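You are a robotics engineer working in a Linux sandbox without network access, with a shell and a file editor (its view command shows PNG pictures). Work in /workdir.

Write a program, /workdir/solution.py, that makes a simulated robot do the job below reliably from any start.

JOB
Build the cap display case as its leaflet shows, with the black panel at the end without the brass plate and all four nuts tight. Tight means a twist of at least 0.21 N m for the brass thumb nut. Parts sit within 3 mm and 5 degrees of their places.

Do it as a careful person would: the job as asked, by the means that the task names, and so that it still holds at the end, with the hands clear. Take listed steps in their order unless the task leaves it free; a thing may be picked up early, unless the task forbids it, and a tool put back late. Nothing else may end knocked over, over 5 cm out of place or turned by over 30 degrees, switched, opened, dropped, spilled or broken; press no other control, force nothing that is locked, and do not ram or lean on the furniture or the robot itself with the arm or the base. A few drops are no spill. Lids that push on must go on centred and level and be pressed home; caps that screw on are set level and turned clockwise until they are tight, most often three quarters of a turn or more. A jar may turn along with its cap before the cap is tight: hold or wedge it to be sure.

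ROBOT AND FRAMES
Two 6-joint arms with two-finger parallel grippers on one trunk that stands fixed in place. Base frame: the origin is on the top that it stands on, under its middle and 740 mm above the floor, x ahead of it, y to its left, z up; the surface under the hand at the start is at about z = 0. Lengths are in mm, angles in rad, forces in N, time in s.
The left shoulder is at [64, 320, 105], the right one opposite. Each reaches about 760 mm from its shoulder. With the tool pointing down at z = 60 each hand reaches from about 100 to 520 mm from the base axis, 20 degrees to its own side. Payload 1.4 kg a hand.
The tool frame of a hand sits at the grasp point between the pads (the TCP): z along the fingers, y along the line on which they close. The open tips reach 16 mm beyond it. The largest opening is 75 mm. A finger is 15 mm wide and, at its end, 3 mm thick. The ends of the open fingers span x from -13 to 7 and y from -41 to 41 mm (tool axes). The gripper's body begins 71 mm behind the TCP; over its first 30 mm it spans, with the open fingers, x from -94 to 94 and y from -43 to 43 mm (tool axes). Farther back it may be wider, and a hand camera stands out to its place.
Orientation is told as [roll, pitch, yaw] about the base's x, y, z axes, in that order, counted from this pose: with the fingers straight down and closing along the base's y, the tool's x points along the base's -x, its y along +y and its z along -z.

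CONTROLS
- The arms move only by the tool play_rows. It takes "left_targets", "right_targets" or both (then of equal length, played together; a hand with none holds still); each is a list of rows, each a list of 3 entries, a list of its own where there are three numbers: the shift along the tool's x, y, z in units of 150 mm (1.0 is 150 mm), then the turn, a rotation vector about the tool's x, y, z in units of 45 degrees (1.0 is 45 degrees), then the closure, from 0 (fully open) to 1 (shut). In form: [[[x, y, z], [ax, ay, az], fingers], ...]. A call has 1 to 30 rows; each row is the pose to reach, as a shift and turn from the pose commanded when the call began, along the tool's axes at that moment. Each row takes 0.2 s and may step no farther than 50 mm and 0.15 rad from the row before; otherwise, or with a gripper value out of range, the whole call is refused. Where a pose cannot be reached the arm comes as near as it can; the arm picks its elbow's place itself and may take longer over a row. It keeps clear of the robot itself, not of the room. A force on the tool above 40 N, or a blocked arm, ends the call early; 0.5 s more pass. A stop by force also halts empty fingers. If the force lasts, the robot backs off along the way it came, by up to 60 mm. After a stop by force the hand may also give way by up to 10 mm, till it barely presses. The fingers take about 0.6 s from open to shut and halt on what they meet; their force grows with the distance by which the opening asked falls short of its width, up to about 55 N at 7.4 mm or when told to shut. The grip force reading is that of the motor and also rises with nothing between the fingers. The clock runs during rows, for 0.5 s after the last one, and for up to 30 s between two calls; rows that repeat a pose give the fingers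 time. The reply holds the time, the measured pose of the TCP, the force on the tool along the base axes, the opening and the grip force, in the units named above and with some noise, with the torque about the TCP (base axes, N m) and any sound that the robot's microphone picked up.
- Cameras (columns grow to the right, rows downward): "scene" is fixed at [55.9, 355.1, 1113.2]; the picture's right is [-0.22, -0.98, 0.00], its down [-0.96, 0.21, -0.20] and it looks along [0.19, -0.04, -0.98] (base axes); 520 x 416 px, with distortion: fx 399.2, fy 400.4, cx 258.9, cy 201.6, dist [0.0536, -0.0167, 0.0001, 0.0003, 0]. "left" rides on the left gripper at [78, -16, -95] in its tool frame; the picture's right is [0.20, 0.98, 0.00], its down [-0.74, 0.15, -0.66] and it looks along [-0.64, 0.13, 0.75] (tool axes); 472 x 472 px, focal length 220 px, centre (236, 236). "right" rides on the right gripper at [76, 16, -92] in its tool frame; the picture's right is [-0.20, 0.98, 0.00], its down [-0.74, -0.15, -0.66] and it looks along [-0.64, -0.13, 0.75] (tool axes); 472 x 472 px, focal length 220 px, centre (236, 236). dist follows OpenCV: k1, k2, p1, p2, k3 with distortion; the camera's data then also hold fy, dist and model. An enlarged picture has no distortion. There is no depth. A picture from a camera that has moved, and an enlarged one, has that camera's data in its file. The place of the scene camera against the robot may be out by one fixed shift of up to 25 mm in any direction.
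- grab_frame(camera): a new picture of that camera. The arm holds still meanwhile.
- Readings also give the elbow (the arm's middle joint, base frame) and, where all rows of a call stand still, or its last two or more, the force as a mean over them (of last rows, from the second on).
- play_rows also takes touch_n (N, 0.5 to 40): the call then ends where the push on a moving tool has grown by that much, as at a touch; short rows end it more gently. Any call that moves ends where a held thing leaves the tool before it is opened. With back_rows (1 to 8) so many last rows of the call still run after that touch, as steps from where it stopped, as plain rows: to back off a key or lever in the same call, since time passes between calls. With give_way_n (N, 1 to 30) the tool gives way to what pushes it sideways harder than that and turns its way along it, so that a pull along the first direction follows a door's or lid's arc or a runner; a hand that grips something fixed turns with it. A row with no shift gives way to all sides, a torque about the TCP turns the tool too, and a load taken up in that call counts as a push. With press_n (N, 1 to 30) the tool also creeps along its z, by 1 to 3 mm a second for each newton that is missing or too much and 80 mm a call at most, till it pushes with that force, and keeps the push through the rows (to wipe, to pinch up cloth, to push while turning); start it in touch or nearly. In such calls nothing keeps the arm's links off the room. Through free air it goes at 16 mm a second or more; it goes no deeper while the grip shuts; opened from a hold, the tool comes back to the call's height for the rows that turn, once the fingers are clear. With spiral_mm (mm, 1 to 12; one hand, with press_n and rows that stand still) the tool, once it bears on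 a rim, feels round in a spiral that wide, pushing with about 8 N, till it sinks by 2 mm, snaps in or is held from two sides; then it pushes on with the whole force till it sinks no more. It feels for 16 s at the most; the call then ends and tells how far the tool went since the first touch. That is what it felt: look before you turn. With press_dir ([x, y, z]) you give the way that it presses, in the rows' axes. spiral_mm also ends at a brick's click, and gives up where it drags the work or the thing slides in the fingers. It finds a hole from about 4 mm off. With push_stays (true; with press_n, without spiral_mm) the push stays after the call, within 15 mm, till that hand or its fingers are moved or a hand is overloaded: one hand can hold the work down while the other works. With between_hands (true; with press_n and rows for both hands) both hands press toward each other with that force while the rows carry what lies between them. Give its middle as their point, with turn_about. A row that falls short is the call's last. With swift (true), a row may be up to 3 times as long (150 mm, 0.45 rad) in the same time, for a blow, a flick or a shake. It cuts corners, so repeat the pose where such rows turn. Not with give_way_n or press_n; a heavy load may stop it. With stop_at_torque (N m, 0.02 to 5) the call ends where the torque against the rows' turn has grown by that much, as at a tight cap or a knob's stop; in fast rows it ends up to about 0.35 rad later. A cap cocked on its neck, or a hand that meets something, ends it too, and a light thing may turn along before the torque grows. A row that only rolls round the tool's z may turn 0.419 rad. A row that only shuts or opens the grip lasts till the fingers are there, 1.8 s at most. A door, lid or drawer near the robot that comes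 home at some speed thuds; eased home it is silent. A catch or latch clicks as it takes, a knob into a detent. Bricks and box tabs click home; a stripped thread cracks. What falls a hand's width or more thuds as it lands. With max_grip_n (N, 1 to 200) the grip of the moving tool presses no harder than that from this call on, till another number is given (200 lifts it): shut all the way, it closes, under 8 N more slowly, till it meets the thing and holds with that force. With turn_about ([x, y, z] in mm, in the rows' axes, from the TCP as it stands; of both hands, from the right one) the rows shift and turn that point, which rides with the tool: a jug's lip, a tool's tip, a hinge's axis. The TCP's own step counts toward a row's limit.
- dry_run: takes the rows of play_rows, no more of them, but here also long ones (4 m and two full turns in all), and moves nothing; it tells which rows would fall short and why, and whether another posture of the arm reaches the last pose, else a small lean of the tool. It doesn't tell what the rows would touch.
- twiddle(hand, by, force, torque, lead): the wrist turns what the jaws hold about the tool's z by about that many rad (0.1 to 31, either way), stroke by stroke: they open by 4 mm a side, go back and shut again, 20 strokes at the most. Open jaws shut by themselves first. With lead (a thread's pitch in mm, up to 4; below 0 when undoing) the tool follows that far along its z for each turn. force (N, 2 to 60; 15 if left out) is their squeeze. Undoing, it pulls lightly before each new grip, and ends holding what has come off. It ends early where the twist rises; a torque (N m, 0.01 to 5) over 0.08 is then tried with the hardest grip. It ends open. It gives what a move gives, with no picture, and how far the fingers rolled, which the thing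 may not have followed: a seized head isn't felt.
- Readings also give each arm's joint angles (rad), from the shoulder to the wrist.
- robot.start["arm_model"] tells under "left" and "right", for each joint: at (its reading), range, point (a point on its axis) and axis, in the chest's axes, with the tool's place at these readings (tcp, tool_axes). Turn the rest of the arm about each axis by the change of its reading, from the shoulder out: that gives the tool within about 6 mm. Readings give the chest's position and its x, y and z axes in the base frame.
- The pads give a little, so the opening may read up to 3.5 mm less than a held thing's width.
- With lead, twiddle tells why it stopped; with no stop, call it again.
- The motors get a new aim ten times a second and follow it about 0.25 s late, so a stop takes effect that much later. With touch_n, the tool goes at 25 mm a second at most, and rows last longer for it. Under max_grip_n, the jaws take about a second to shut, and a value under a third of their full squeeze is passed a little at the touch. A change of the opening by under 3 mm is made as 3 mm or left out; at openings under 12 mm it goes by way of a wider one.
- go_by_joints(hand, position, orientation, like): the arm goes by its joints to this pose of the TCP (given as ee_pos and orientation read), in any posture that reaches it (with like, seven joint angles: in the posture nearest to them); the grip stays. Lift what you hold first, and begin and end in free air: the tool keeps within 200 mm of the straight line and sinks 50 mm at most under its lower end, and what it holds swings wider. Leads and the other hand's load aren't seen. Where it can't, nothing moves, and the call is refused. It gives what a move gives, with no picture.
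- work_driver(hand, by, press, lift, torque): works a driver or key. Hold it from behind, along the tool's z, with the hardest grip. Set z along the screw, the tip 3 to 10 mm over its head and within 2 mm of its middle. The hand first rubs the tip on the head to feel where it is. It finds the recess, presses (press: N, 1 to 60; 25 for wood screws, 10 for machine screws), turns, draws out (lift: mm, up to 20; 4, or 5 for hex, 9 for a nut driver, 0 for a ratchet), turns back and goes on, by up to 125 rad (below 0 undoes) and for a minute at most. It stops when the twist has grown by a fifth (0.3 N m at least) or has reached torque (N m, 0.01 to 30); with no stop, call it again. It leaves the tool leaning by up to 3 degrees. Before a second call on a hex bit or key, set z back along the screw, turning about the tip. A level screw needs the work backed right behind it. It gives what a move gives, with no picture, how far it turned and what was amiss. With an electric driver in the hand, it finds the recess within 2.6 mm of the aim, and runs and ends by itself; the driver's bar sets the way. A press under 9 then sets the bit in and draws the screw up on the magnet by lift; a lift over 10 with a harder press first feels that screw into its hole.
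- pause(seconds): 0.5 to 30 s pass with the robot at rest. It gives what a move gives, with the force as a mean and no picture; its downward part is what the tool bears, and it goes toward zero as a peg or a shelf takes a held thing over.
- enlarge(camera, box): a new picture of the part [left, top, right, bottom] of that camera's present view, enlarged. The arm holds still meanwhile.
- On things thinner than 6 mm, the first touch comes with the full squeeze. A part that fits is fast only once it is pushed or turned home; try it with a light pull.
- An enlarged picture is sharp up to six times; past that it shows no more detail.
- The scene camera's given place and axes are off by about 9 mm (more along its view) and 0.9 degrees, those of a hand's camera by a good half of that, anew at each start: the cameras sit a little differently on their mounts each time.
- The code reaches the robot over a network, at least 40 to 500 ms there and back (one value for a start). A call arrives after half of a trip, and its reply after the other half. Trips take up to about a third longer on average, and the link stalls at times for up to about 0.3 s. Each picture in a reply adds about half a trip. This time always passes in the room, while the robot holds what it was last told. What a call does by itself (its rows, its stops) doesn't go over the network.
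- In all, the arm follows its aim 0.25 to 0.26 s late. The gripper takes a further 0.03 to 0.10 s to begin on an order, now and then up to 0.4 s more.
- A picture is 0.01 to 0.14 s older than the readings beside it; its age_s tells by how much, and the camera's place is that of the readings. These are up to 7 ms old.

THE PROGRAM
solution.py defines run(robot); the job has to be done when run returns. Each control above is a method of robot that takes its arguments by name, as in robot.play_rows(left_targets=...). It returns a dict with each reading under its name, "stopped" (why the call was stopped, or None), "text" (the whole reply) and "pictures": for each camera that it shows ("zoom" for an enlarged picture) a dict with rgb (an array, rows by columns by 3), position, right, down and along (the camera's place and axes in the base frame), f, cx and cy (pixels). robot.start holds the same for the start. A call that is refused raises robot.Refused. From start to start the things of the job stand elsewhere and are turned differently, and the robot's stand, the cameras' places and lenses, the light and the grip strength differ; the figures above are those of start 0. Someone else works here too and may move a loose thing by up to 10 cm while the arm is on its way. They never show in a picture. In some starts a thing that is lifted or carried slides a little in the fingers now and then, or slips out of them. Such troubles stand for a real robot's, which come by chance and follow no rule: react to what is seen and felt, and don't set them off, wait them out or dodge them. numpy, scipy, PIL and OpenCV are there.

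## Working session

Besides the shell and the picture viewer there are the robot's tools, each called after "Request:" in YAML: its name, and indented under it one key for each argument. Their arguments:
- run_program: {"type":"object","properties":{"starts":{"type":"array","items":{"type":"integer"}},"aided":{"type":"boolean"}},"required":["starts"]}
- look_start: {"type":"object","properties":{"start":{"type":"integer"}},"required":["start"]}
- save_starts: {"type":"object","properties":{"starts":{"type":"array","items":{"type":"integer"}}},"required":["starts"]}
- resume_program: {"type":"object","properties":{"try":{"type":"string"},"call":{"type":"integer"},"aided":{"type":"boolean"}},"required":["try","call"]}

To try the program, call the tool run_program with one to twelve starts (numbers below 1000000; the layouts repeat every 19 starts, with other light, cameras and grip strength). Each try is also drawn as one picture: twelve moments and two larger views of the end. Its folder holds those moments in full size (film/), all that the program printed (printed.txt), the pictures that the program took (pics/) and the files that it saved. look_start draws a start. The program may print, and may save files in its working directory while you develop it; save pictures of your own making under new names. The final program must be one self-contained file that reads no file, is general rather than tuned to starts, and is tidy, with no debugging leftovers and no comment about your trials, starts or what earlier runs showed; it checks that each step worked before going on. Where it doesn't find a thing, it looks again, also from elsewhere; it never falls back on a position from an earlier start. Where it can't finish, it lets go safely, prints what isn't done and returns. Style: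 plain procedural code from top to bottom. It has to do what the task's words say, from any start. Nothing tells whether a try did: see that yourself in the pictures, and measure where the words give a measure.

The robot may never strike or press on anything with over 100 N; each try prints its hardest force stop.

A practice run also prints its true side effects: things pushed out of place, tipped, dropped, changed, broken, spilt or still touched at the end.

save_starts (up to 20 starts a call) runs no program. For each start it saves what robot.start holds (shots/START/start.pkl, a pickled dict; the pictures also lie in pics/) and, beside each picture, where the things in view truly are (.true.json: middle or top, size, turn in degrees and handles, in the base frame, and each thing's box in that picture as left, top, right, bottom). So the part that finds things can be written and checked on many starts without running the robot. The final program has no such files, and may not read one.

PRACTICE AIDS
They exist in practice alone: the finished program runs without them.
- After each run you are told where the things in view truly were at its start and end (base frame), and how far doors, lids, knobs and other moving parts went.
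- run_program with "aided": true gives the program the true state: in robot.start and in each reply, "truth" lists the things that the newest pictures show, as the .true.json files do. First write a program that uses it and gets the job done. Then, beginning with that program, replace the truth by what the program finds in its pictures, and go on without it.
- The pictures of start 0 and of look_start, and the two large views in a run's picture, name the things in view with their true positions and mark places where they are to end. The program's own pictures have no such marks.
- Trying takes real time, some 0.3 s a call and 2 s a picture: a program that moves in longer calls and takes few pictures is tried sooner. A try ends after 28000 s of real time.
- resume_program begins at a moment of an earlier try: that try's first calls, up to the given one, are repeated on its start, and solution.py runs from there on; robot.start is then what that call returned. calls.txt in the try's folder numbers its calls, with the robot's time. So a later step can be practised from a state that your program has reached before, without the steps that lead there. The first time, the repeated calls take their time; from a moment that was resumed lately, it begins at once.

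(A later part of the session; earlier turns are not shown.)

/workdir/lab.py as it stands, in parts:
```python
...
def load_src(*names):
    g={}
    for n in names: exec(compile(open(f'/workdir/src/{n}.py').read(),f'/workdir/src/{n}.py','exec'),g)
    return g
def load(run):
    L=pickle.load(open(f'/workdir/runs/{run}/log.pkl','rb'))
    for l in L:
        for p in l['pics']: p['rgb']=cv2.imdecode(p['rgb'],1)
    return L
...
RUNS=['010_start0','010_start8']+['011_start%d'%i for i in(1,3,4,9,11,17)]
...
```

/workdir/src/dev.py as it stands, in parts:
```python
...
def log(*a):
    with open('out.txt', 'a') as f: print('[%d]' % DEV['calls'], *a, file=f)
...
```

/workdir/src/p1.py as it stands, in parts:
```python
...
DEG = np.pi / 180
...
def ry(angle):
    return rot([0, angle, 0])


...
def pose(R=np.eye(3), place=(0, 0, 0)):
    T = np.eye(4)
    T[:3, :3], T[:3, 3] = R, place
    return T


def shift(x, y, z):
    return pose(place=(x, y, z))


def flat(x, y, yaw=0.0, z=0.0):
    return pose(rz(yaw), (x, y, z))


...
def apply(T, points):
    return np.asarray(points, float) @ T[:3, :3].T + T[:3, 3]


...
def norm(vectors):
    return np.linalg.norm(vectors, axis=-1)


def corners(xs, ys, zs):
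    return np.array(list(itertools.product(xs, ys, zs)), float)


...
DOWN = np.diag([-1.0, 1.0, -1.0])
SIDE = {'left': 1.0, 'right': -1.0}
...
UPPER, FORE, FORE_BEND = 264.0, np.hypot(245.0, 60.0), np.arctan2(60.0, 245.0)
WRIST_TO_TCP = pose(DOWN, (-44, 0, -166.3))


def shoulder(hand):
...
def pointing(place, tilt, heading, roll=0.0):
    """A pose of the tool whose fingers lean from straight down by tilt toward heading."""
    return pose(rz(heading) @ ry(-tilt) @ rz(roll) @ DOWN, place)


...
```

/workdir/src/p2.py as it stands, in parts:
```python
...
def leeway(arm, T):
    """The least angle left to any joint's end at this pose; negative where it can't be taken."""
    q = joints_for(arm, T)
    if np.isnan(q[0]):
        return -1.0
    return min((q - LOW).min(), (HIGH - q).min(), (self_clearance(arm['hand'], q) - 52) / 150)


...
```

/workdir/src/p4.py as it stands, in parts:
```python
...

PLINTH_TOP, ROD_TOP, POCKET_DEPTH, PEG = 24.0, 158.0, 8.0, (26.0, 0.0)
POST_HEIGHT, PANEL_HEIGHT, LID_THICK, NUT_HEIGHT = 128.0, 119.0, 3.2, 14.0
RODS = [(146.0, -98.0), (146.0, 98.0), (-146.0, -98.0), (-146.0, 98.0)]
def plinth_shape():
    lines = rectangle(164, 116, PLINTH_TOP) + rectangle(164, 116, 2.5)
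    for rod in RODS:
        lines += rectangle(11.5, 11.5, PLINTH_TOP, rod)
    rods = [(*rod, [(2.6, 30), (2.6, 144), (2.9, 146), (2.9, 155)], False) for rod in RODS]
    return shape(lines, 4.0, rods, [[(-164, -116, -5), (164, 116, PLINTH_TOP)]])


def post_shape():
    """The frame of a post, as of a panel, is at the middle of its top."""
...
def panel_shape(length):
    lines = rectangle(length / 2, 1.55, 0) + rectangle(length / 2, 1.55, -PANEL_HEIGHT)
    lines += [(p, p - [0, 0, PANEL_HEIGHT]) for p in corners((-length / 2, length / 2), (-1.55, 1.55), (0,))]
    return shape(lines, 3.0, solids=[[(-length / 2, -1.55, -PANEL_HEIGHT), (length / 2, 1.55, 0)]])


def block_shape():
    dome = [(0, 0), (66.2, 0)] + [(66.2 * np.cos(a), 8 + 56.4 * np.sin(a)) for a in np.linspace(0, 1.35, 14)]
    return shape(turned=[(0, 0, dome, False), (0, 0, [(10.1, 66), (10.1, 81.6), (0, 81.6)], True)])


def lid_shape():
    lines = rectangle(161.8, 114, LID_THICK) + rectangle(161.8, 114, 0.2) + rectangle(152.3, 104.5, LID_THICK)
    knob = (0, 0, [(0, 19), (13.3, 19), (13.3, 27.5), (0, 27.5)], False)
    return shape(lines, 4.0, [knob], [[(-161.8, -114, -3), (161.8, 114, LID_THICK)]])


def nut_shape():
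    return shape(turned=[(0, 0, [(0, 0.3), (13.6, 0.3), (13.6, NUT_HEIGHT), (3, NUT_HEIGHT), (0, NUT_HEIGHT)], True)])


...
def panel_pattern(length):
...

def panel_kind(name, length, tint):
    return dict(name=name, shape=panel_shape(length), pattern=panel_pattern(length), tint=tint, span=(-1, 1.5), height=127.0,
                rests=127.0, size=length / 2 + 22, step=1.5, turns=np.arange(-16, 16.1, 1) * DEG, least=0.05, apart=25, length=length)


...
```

View /workdir/tmp/a.png

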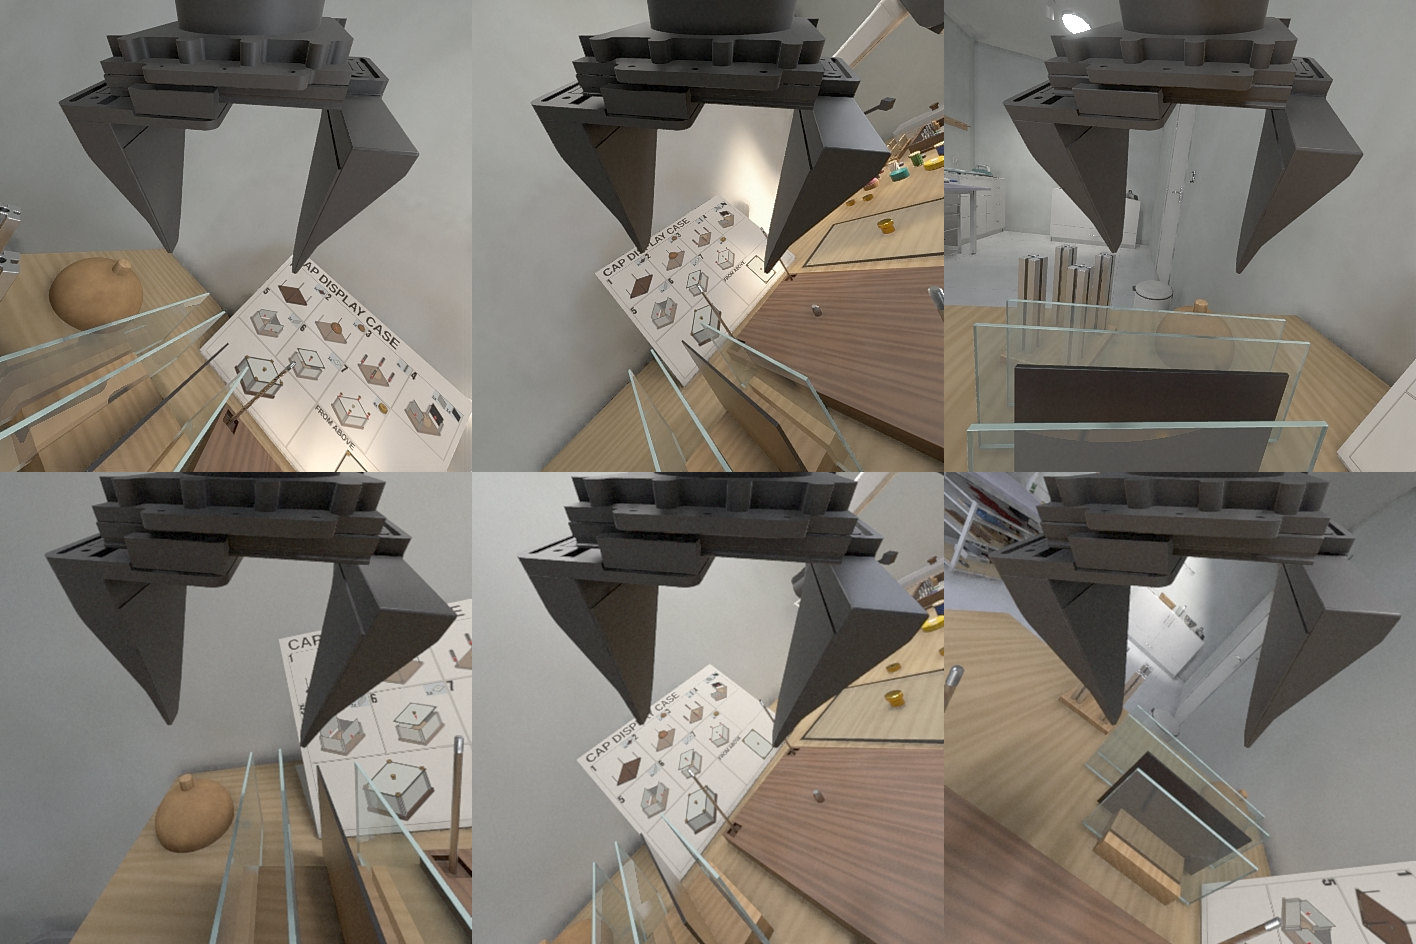

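```bash
cd /workdir; python3 - <<'E'
s=open('src/p4.py').read()
s=s[:s.index('def panel_kind')].replace('(26.0, 0.0)','(28.5, 0.0)')
s+='''def grasps(spots, tilts, headings):
    """Poses of the tool in a thing's frame, with the middle of the pads at each of the spots."""
    return [pointing(spot, tilt * DEG, heading * DEG) @ shift(*-PADS) for spot in spots for tilt in tilts for heading in headings]


def panel_kind(name, length, tint):
    half = length / 2
    return dict(name=name, shape=panel_shape(length), box=corners((-half, 0, half), (-2, 2), (-PANEL_HEIGHT, 0)),
                tops=corners(np.linspace(-half, half, 24), (0,), (0,)), pattern=panel_pattern(length), tint=tint,
                span=(-1, 1.5), height=127.0, rests=127.0, size=half + 22, step=1.5, turns=np.arange(-20, 20.1, 1) * DEG,
                least=0.05, apart=25, sure=0.42, lean=0.05, width=3.1, opening=24, fold=2,
                grasps=grasps([(x, 0, -16) for x in (-40, -20, 0, 20, 40)], range(24, 57, 4), (0, 180)))


PLINTH = dict(name='plinth', shape=plinth_shape(), box=corners((-164, 0, 164), (-116, 116), (PLINTH_TOP, 90)),
              tops=np.array([(*rod, ROD_TOP) for rod in RODS]), pattern=plinth_pattern, tint=(1, -1.55, 0.55),
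              span=(-0.15, 0.2), height=15.0, rests=0.0, size=230, step=4, turns=np.arange(-36, 37, 2) * DEG,
              least=0.03, apart=50, sure=0.5, lean=0.002)
LID = dict(name='lid', shape=lid_shape(), box=corners((-162, 0, 162), (-114, 114), (0, 20)),
           tops=corners((-9, 9), (-9, 9), (27.5,)), pattern=lid_pattern, tint=(-0.6, -0.4, 0),
           span=(-0.3, 1), height=3.0, rests=0.0, size=215, step=3, turns=np.arange(-40, 41, 1.5) * DEG,
           least=0.1, apart=30, sure=0.55, lean=0.002, width=26.6, opening=50, fold=2,
           grasps=grasps([(0, 0, 21)], range(0, 41, 5), range(0, 360, 15)))
NUT = dict(name='nut', shape=nut_shape(), box=corners((-14, 14), (-14, 14), (0, NUT_HEIGHT)),
           tops=corners((-9, 9), (-9, 9), (NUT_HEIGHT,)), pattern=nut_pattern, tint=(0, 1, -1),
           span=(-0.1, 0.8), height=9.0, rests=0.0, size=28, step=2, turns=np.zeros(1),
           least=0.15, apart=24, sure=0.5, lean=0.002, width=27.2, opening=42, fold=24,
           grasps=grasps([(0, 0, 11)], range(0, 41, 5), range(0, 360, 15)))
BLOCK = dict(name='cap block', shape=block_shape(), box=corners((-66, 66), (-66, 66), (0, 82)),
             tops=np.vstack([corners((-7, 7), (-7, 7), (82,)), corners((-35, 35), (-35, 35), (46,))]),
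             pattern=block_pattern, tint=(1, -0.2, -0.8),
             span=(-0.3, 0.8), height=28.0, rests=0.0, size=98, step=4, turns=np.zeros(1),
             least=0.02, apart=40, sure=0.35, lean=0.002, width=20.2, opening=44, fold=24,
             grasps=grasps([(0, 0, 75)], range(10, 46, 5), range(0, 360, 15)))
POST = dict(name='post', shape=post_shape(), box=corners((-11, 11), (-11, 11), (-POST_HEIGHT, 0)),
            tops=corners((-11, 0, 11), (-11, 0, 11), (0,)), pattern=post_pattern, tint=(0, 0, 1),
            span=(-1.5, 1), height=140.0, rests=140.0, size=25, step=1.25, turns=np.arange(-45, 45, 7.5) * DEG,
            least=0.15, apart=25, sure=0.48, lean=0.01, width=22.0, opening=42, fold=4,
            grasps=grasps([(0, 0, -20)], range(24, 57, 3), range(0, 360, 90)))
SHORT = panel_kind('short panel', 182.0, (-2, 2, 0.7))
BLACK = panel_kind('black panel', 182.0, (-2, 0, 0.7))
LONG = panel_kind('long panel', 278.0, (-2, 2, 0.7))


'''
open('src/p4.py','w').write(s)
s=open('src/p1.py').read()
s=s.replace("WRIST_TO_TCP = pose(DOWN, (-44, 0, -166.3))\n","WRIST_TO_TCP = pose(DOWN, (-44, 0, -166.3))\nPADS = np.array([-3.0, 0.0, 8.0])\n")
open('src/p1.py','w').write(s)
E
cat > src/p7.py <<'E'
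# ---------------------------------------------------------------- choosing a grasp

def up(height):
    return shift(0, 0, height)


def room(arm, T, tops):
    """How far the hand's camera and carriage stay from things that stand as high as tops."""
    side = SIDE[arm['hand']]
    balls = np.vstack([[(85, -17.5 * side, -103), (55, -8 * side, -120)], corners((-75, -10), (-32, 0, 32), (-75,))])
    gaps = apply(T, balls)[:, None] - tops
    gaps[..., 2] = np.maximum(gaps[..., 2], 0)
    return norm(gaps).min() - 20


def ease(arm, T, tops, rise):
    """How easily the hand stays at T and rises straight from there; negative where it can't."""
    return min(min(leeway(arm, up(part * rise) @ T) for part in (0, 0.5, 1)), (room(arm, T, tops) - 4) / 80, 0.3)


def pivoted(T, angle):
    """The tool turned about the line on which its pads close, toward upright."""
    return T @ shift(*PADS) @ pose(ry(angle)) @ shift(*-PADS)


def ease_of_putting(arm, kind, T, tops, rise):
    """The ease of coming down to T, and the angle by which the hand has to pivot on a post meanwhile."""
    best = ease(arm, T, tops, rise), 0.0
    if kind is POST and best[0] < 0.03:
        for angle in (15 * DEG, 25 * DEG):
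            both = min(ease(arm, up(rise / 2) @ T, tops, rise / 2), ease(arm, pivoted(T, angle), tops, rise / 2))
            best = max(best, (both - 0.01, angle))
    return best


def choose_grasp(arm, kind, place, seat, tops, lift, rise):
    """The best way to take a thing from place and put it at seat: its ease, the grasp, and the seat turned
    by the thing's symmetry.  The hand rises straight by lift at the one and comes down by rise at the other."""
    best = -9, None, None
    for grasp in kind['grasps']:
        price = 0.06 * np.arccos(-grasp[2, 2]) + norm(apply(grasp, PADS)[:2]) / 2000
        taking = ease(arm, place @ grasp, tops, lift) - price
        for k in range(kind['fold'] if taking > best[0] else 0):
            turned = seat @ flat(0, 0, 2 * np.pi * k / kind['fold'])
            putting = ease_of_putting(arm, kind, turned @ grasp, tops, rise)[0] - price
            worth = min(taking, putting) + 0.02 * (max(taking, putting) - 0.3)
            if worth > best[0]:
                best = worth, grasp, turned
    return best


E
cat > tmp/plan.py <<'E'
import sys,json,os;sys.path.insert(0,'.')
from lab import *
G=load_src('p1','p2','dev','p3','p4','p7');globals().update(G)
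def layout(s):
    T={}
    for c in('scene','left','right'):
        for t in json.load(open(f'/workdir/shots/{s}/pics/000_{c}.true.json'))['things']:
            T.setdefault(t['name'],{})[tuple(t['centre'][:2])]=t
    return {k:list(v.values()) for k,v in T.items()}
A,B,YAW=map(float,sys.argv[1:4])
case=flat(60,300,YAW*DEG)@shift(A,-B,0);print(case[:2,3])
L=dict(hand='left',fault=np.zeros(18));R=dict(hand='right',fault=np.zeros(18))
for s in sorted(map(int,os.listdir('shots'))):
    t=layout(s);th=[dict(kind=PLINTH,pose=case)];t0=time.time()
    for n,K in(('slotted post',POST),('short panel',SHORT),('back panel',BLACK),('long panel',LONG),('cap block',BLOCK)):
        th+=[dict(kind=K,pose=flat(*x['centre'][:2],x['yaw']*DEG,K['rests'])) for x in t[n]]
    o=[]
    def go(K,seat,lift,rise,arm=L):
        c=[]
        for x in th:
            if x['kind'] is K and not x.get('done'):
                tops=np.vstack([apply(y['kind']['tops'] is not None and y['pose'],y['kind']['tops']) for y in th if y is not x])
                c.append((*choose_grasp(arm,K,x['pose'],case@seat,tops,lift,rise),x,tops))
        w,g,turned,x,tops=max(c,key=lambda c:c[0])
        pv=ease_of_putting(arm,K,turned@g,tops,rise)[1]
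        o.append('%s%5.2f t%2.0f%s%s'%(K['name'][0],w,np.arccos(-g[2,2])/DEG,'p%.0f'%(pv/DEG) if pv else '','o%+.0f'%(apply(turned@g,PADS)-turned[:3,3])[0] if K is LONG else ''));x['pose']=turned;x['done']=1
    go(BLOCK,flat(*PEG,0,24),40,30)
    for k in(0,3,1,2): go(POST,flat(*RODS[k],0,144),float(sys.argv[4]),150)
    go(SHORT,flat(-146,0,np.pi/2,143),float(sys.argv[5]),128);go(BLACK,flat(146,0,np.pi/2,143),float(sys.argv[5]),128)
    for y in(-98,98): go(LONG,flat(0,y,0,143),float(sys.argv[5]),128)
    print('%2d'%s,' | '.join(o),'%.0fs'%(time.time()-t0))
E
python3 -c "
import json;print(json.load(open('/workdir/shots/0/pics/000_scene.true.json')).keys())"
OMP_NUM_THREADS=1 python3 tmp/plan.py 195 238 13 140 130
```

```text
dict_keys(['time_s', 'things'])
[303.54 111.97]
 0 c 0.25 t20 | p 0.12 t51 | p-0.08 t42p25 | p 0.10 t33 | p 0.12 t33 | s 0.16 t32 | b 0.05 t48 | l 0.05 t52o+39 | l 0.15 t36o+39 2s
 1 c 0.28 t20 | p 0.22 t54 | p-0.07 t42p25 | p 0.14 t36 | p 0.15 t33 | s 0.16 t32 | b 0.05 t48 | l 0.05 t52o+39 | l 0.15 t36o+39 2s
 2 c 0.27 t30 | p 0.12 t51 | p-0.06 t42p25 | p 0.11 t51 | p-0.06 t45 | s 0.16 t32 | b 0.05 t48 | l 0.05 t52o+39 | l 0.15 t36o+39 3s
 3 c 0.28 t15 | p 0.24 t54 | p-0.06 t42p25 | p 0.26 t39 | p 0.17 t33 | s 0.16 t32 | b 0.05 t48 | l 0.05 t52o+39 | l 0.15 t36o+39 2s
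 4 c 0.16 t45 | p 0.24 t54 | p-0.06 t42p25 | p 0.10 t36 | p 0.10 t33 | s 0.16 t32 | b 0.05 t48 | l 0.05 t52o+39 | l 0.12 t40o+39 2s
 5 c 0.25 t45 | p-0.02 t51 | p-0.08 t39p25 | p 0.10 t33 | p 0.14 t33 | s 0.16 t32 | b 0.05 t48 | l 0.05 t52o+39 | l 0.15 t36o+39 2s
 6 c 0.26 t35 | p 0.11 t51 | p-0.07 t42p25 | p 0.10 t33 | p 0.16 t33 | s 0.16 t32 | b 0.05 t48 | l 0.05 t52o+39 | l 0.15 t36o+39 2s
 7 c 0.26 t35 | p 0.24 t54 | p-0.06 t42p25 | p 0.25 t45 | p 0.23 t42 | s 0.16 t32 | b 0.03 t48 | l 0.05 t52o+39 | l 0.15 t36o+39 3s
 8 c 0.27 t25 | p-0.10 t51 | p-0.07 t42p25 | p 0.10 t33 | p 0.11 t33 | s 0.12 t32 | b 0.05 t48 | l 0.05 t52o+39 | l 0.12 t36o+39 2s
 9 c 0.26 t40 | p 0.12 t51 | p-0.07 t42p25 | p 0.10 t33 | p 0.04 t36 | s 0.16 t32 | b 0.05 t48 | l 0.05 t52o+39 | l 0.15 t36o+39 2s
10 c 0.25 t45 | p 0.24 t54 | p-0.06 t42p25 | p 0.17 t36 | p 0.16 t33 | s 0.16 t32 | b 0.05 t48 | l 0.05 t52o+39 | l 0.15 t36o+39 2s
11 c 0.28 t15 | p 0.11 t51 | p-0.07 t42p25 | p 0.10 t33 | p 0.07 t33 | s 0.16 t32 | b 0.05 t48 | l 0.05 t52o+39 | l 0.15 t36o+39 2s
12 c 0.27 t30 | p 0.07 t54 | p-0.07 t42p25 | p 0.10 t33 | p 0.12 t33 | s 0.09 t32 | b 0.05 t48 | l 0.05 t52o+39 | l 0.15 t36o+39 2s
14 c 0.13 t15 | p 0.03 t54 | p-0.07 t42p25 | p 0.10 t33 | p 0.09 t36 | s 0.16 t32 | b 0.05 t48 | l 0.05 t52o+39 | l 0.15 t36o+39 2s
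16 c 0.27 t25 | p 0.12 t51 | p-0.07 t42p25 | p 0.10 t33 | p 0.10 t33 | s 0.09 t28 | b-0.04 t44 | l 0.05 t52o+39 | l 0.15 t36o+39 2s
17 c 0.25 t45 | p 0.24 t54 | p-0.06 t42p25 | p 0.26 t39 | p 0.22 t39 | s 0.16 t32 | b 0.05 t48 | l 0.05 t52o+39 | l 0.12 t40o+39 2s
18 c 0.20 t45 | p 0.24 t54 | p-0.06 t42p25 | p 0.26 t39 | p 0.17 t33 | s 0.16 t32 | b 0.05 t48 | l 0.05 t52o+39 | l 0.15 t36o+39 2s
```

```bash
cd /workdir; sed -i 's/q) - 52) \/ 150/q) - 44) \/ 150/' src/p2.py; sed -i 's/for angle in (15 \* DEG, 25 \* DEG)/for angle in (16 * DEG, 24 * DEG, 32 * DEG)/; s/best\[0\] < 0.03/best[0] < 0.05/' src/p7.py
(OMP_NUM_THREADS=1 python3 tmp/plan.py 195 238 13 70 130 > tmp/o0 &  OMP_NUM_THREADS=1 python3 tmp/plan.py 198 246 13 70 130 >tmp/o1; wait); cut -c1-140 tmp/o0; cut -c1-140 tmp/o1 | sed -n '1,4p;7p;10p;14,16p'
```

```text
[303.54 111.97]
 0 c 0.25 t20 | p 0.20 t54 | p-0.05 t45p24 | p 0.24 t42 | p 0.15 t54 | s 0.16 t32 | b 0.05 t48 | l 0.05 t52o+39 | l 0.15 t36o+39 4s
 1 c 0.28 t20 | p 0.22 t54 | p-0.06 t45p24 | p 0.14 t36 | p 0.15 t33 | s 0.17 t36 | b 0.05 t48 | l 0.05 t52o+39 | l 0.15 t36o+39 3s
 2 c 0.27 t30 | p 0.17 t54 | p-0.05 t45p24 | p 0.26 t39 | p 0.16 t36 | s 0.17 t36 | b 0.05 t48 | l 0.05 t52o+39 | l 0.15 t36o+39 4s
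 3 c 0.28 t15 | p 0.24 t54 | p-0.05 t45p24 | p 0.26 t39 | p 0.17 t33 | s 0.17 t36 | b 0.05 t48 | l 0.05 t52o+39 | l 0.15 t36o+39 3s
 4 c 0.16 t45 | p 0.24 t54 | p-0.05 t45p24 | p 0.25 t48 | p 0.18 t54 | s 0.17 t36 | b 0.05 t48 | l 0.05 t52o+39 | l 0.12 t40o+39 3s
 5 c 0.25 t45 | p 0.12 t51 | p-0.05 t45p24 | p 0.14 t36 | p 0.17 t33 | s 0.17 t36 | b 0.05 t48 | l 0.05 t52o+39 | l 0.15 t36o+39 3s
 6 c 0.26 t35 | p 0.11 t51 | p-0.06 t42p24 | p 0.10 t33 | p 0.16 t33 | s 0.16 t36 | b 0.05 t48 | l 0.05 t52o+39 | l 0.15 t36o+39 3s
 7 c 0.26 t35 | p 0.24 t54 | p-0.05 t45p24 | p 0.26 t39 | p 0.26 t39 | s 0.16 t32 | b 0.05 t48 | l 0.05 t52o+39 | l 0.15 t36o+39 3s
 8 c 0.27 t25 | p 0.12 t51 | p-0.06 t45p24 | p 0.10 t33 | p 0.17 t33 | s 0.12 t40 | b 0.05 t48 | l 0.05 t52o+39 | l 0.12 t36o+39 3s
 9 c 0.26 t40 | p 0.23 t54 | p-0.05 t45p24 | p 0.19 t45 | p 0.17 t33 | s 0.17 t36 | b 0.05 t48 | l 0.05 t52o+39 | l 0.15 t36o+39 3s
10 c 0.25 t45 | p 0.24 t54 | p-0.05 t45p24 | p 0.19 t39 | p 0.16 t33 | s 0.17 t36 | b 0.05 t48 | l 0.05 t52o+39 | l 0.15 t36o+39 3s
11 c 0.28 t15 | p 0.12 t51 | p-0.05 t45p24 | p 0.10 t33 | p 0.15 t33 | s 0.16 t32 | b 0.05 t48 | l 0.05 t52o+39 | l 0.15 t36o+39 3s
12 c 0.27 t30 | p 0.12 t51 | p-0.05 t45p24 | p 0.10 t33 | p 0.14 t33 | s 0.14 t32 | b 0.05 t48 | l 0.05 t52o+39 | l 0.15 t36o+39 3s
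14 c 0.13 t15 | p 0.12 t51 | p-0.05 t45p24 | p 0.15 t36 | p 0.14 t33 | s 0.17 t36 | b 0.05 t48 | l 0.05 t52o+39 | l 0.15 t36o+39 3s
16 c 0.27 t25 | p 0.24 t54 | p-0.05 t45p24 | p 0.26 t39 | p 0.19 t48 | s 0.10 t32 | b-0.02 t48 | l 0.05 t52o+39 | l 0.15 t36o+39 3s
17 c 0.25 t45 | p 0.24 t54 | p-0.05 t45p24 | p 0.26 t39 | p 0.26 t39 | s 0.17 t36 | b 0.05 t48 | l 0.05 t52o+39 | l 0.12 t40o+39 3s
18 c 0.20 t45 | p 0.24 t54 | p-0.05 t45p24 | p 0.26 t39 | p 0.17 t33 | s 0.17 t36 | b 0.05 t48 | l 0.05 t52o+39 | l 0.15 t36o+39 3s
[308.26 104.85]
 0 c 0.25 t20 | p 0.20 t54 | p-0.01 t45p24 | p 0.24 t42 | p 0.15 t54 | s 0.16 t32 | b 0.06 t48 | l 0.05 t52o+39 | l 0.15 t36o+39 4s
 1 c 0.28 t20 | p 0.21 t54 | p-0.01 t45p24 | p 0.14 t36 | p 0.15 t33 | s 0.19 t36 | b 0.06 t48 | l 0.05 t52o+39 | l 0.15 t36o+39 3s
 2 c 0.27 t30 | p 0.17 t54 | p-0.01 t45p24 | p 0.25 t39 | p 0.16 t36 | s 0.19 t36 | b 0.06 t48 | l 0.05 t52o+39 | l 0.15 t36o+39 4s
 5 c 0.25 t45 | p 0.07 t54 | p-0.01 t45p24 | p 0.14 t36 | p 0.17 t33 | s 0.19 t36 | b 0.05 t48 | l 0.05 t52o+39 | l 0.15 t36o+39 3s
 8 c 0.27 t25 | p 0.07 t54 | p-0.01 t45p24 | p 0.09 t36 | p 0.17 t33 | s 0.14 t40 | b 0.06 t48 | l 0.05 t52o+39 | l 0.12 t36o+39 3s
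12 c 0.27 t30 | p 0.07 t54 | p-0.01 t45p24 | p 0.09 t33 | p 0.14 t33 | s 0.14 t32 | b 0.05 t48 | l 0.05 t52o+39 | l 0.15 t36o+39 3s
14 c 0.13 t15 | p 0.07 t54 | p-0.01 t45p24 | p 0.15 t36 | p 0.14 t33 | s 0.19 t36 | b 0.06 t48 | l 0.05 t52o+39 | l 0.15 t36o+39 3s
16 c 0.27 t25 | p 0.22 t54 | p-0.01 t45p24 | p 0.25 t39 | p 0.19 t48 | s 0.10 t32 | b-0.02 t48 | l 0.05 t52o+39 | l 0.15 t36o+39 3s
```

```bash
cd /workdir; cat > tmp/plan2.py <<'E'
import sys,json,os;sys.path.insert(0,'.')
from lab import *
G=load_src('p1','p2','dev','p3','p4','p7');globals().update(G)
L=dict(hand='left',fault=np.zeros(18))
for A in(180,188,196,204):
  o=[]
  for B in(238,246,254,262):
    case=flat(60,300,12*DEG)@shift(A,-B,0)
    posts=np.vstack([apply(case@flat(*r,0,144),POST['tops']) for r in RODS]);far=np.array([[999.,0,0]])
    def b(K,seat,tops,rise): return max(ease_of_putting(L,K,case@seat@g,tops,rise)[0] for g in K['grasps'] if -g[2,2]>np.cos(53*DEG))
    o.append(' '.join('%5.2f'%v for v in (b(POST,flat(*RODS[3],0,144),far,150),b(POST,flat(*RODS[0],0,144),far,150),b(BLACK,flat(146,0,np.pi/2,143),posts,128),b(LONG,flat(0,-98,0,143),posts,128))))
  print(A,' | '.join(o))
E
OMP_NUM_THREADS=1 python3 tmp/plan2.py
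```

```text
180 -0.00  0.25  0.16  0.12 |  0.03  0.25  0.19  0.12 |  0.05  0.24  0.20  0.10 |  0.08  0.23  0.20  0.07
188  0.01  0.21  0.14  0.12 |  0.04  0.20  0.17  0.12 |  0.06  0.19  0.19  0.12 |  0.08  0.17  0.20  0.10
196 -0.01  0.19  0.12  0.12 |  0.05  0.14  0.15  0.12 |  0.06  0.12  0.17  0.12 |  0.09 -1.00  0.19  0.12
204 -0.03  0.18  0.10  0.13 |  0.04  0.10  0.12  0.12 |  0.07 -1.00  0.15  0.12 |  0.10 -1.00  0.17  0.12
```

```bash
cd /workdir; cat > tmp/v.py <<'E'
import sys;sys.path.insert(0,'.')
from lab import *
for run in RUNS[:6]:
    L=pickle.load(open(f'/workdir/runs/{run}/log.pkl','rb'))
    for h in('left','right'):
        S=[l for l in L if l['hand']==h and l['tag']!='mask']
        e=np.array([l['aim']-np.r_[l['motor']-.0023*l['way'][0],l['q'][1:]] for l in S])*1000;w=np.array([l['way'] for l in S])
        o=[]
        for j in range(6):
            A=np.c_[np.ones(len(e)),w[:,j]];c=np.linalg.lstsq(A,e[:,j],rcond=None)[0]
            o.append('b%5.1f f%5.1f s%4.1f'%(*c,np.median(abs(e[:,j]-A@c))*1.48))
        print(run[4:],h[0],' | '.join(o))
E
OMP_NUM_THREADS=1 python3 tmp/v.py; head -5 runs/011_start1/calls.txt; tail -2 runs/011_start1/calls.txt; cat runs/011_start1/printed.txt
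```

```text
start0 l b  3.5 f -0.8 s 4.4 | b  2.5 f -3.4 s 5.7 | b -3.7 f  0.4 s 5.0 | b  0.1 f  1.3 s 5.4 | b -0.5 f -2.3 s 6.8 | b -2.5 f -1.4 s 6.7
start0 r b -0.4 f -1.9 s 6.2 | b -0.4 f -0.8 s 5.0 | b  3.2 f  1.0 s 6.9 | b -4.6 f  1.4 s 5.0 | b  0.7 f  0.6 s 6.3 | b  1.6 f -1.4 s 7.0
start8 l b  0.7 f -1.0 s 5.7 | b  3.9 f -1.7 s 3.4 | b -2.7 f  2.4 s 4.9 | b -1.2 f -1.3 s 4.3 | b -2.9 f -2.0 s 7.1 | b  1.3 f -0.6 s 4.2
start8 r b -3.0 f  0.2 s 3.5 | b  0.6 f -1.2 s 4.5 | b  1.3 f  0.8 s 6.1 | b -2.6 f  0.5 s 4.2 | b  3.2 f  0.3 s 5.9 | b  2.7 f -0.1 s 5.3
start1 l b  1.4 f -0.0 s 4.7 | b  1.4 f -1.1 s 4.2 | b -2.3 f  2.6 s 3.6 | b -1.2 f  1.7 s 2.9 | b  1.7 f  0.6 s 4.9 | b -2.6 f -0.3 s 5.2
start1 r b -1.5 f -0.5 s 3.6 | b -0.5 f -1.2 s 3.7 | b  2.2 f  1.0 s 5.0 | b -1.8 f  1.7 s 3.4 | b  1.9 f  2.5 s 4.3 | b -0.3 f -0.1 s 4.7
start3 l b  4.0 f  0.5 s 5.7 | b  2.8 f -2.5 s 3.8 | b -2.8 f  2.1 s 5.2 | b -1.7 f  2.7 s 3.2 | b  0.7 f -0.6 s 8.0 | b -3.5 f  0.8 s 5.5
start3 r b  2.0 f  0.4 s 5.5 | b  1.3 f -0.6 s 4.8 | b -2.0 f  2.4 s 4.5 | b  3.3 f  1.3 s 7.3 | b  1.2 f -0.7 s 4.2 | b -1.3 f -0.6 s 6.1
start4 l b  0.7 f -3.1 s 7.1 | b  1.4 f -1.9 s 4.0 | b -0.2 f  3.0 s 4.6 | b -2.7 f  1.9 s 5.4 | b  1.3 f -2.9 s 5.4 | b -1.9 f -1.5 s 6.9
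start4 r b  0.2 f -0.8 s 3.8 | b  1.9 f  0.0 s 4.4 | b -0.0 f  2.5 s 6.0 | b -2.5 f  2.9 s 3.9 | b  0.3 f -0.1 s 5.4 | b -0.6 f -0.6 s 5.8
start9 l b  0.5 f -1.2 s 4.5 | b  2.4 f -1.9 s 3.3 | b -1.9 f  1.3 s 4.4 | b -1.4 f -0.2 s 4.5 | b  2.7 f -0.7 s 5.8 | b -0.8 f -0.5 s 4.8
start9 r b  3.7 f -1.0 s 4.7 | b -0.6 f -0.2 s 3.6 | b  1.0 f  1.9 s 6.2 | b -1.8 f -0.8 s 5.1 | b -0.6 f -0.9 s 6.1 | b -4.3 f  0.6 s 4.6
1 2.3 s play_rows
2 3.3 s go_by_joints
3 9.7 s play_rows
4 9.9 s grab_frame
5 12.7 s play_rows
282 411.0 s play_rows
283 411.3 s grab_frame
283 170.58121967315674 6.821882918 None
```

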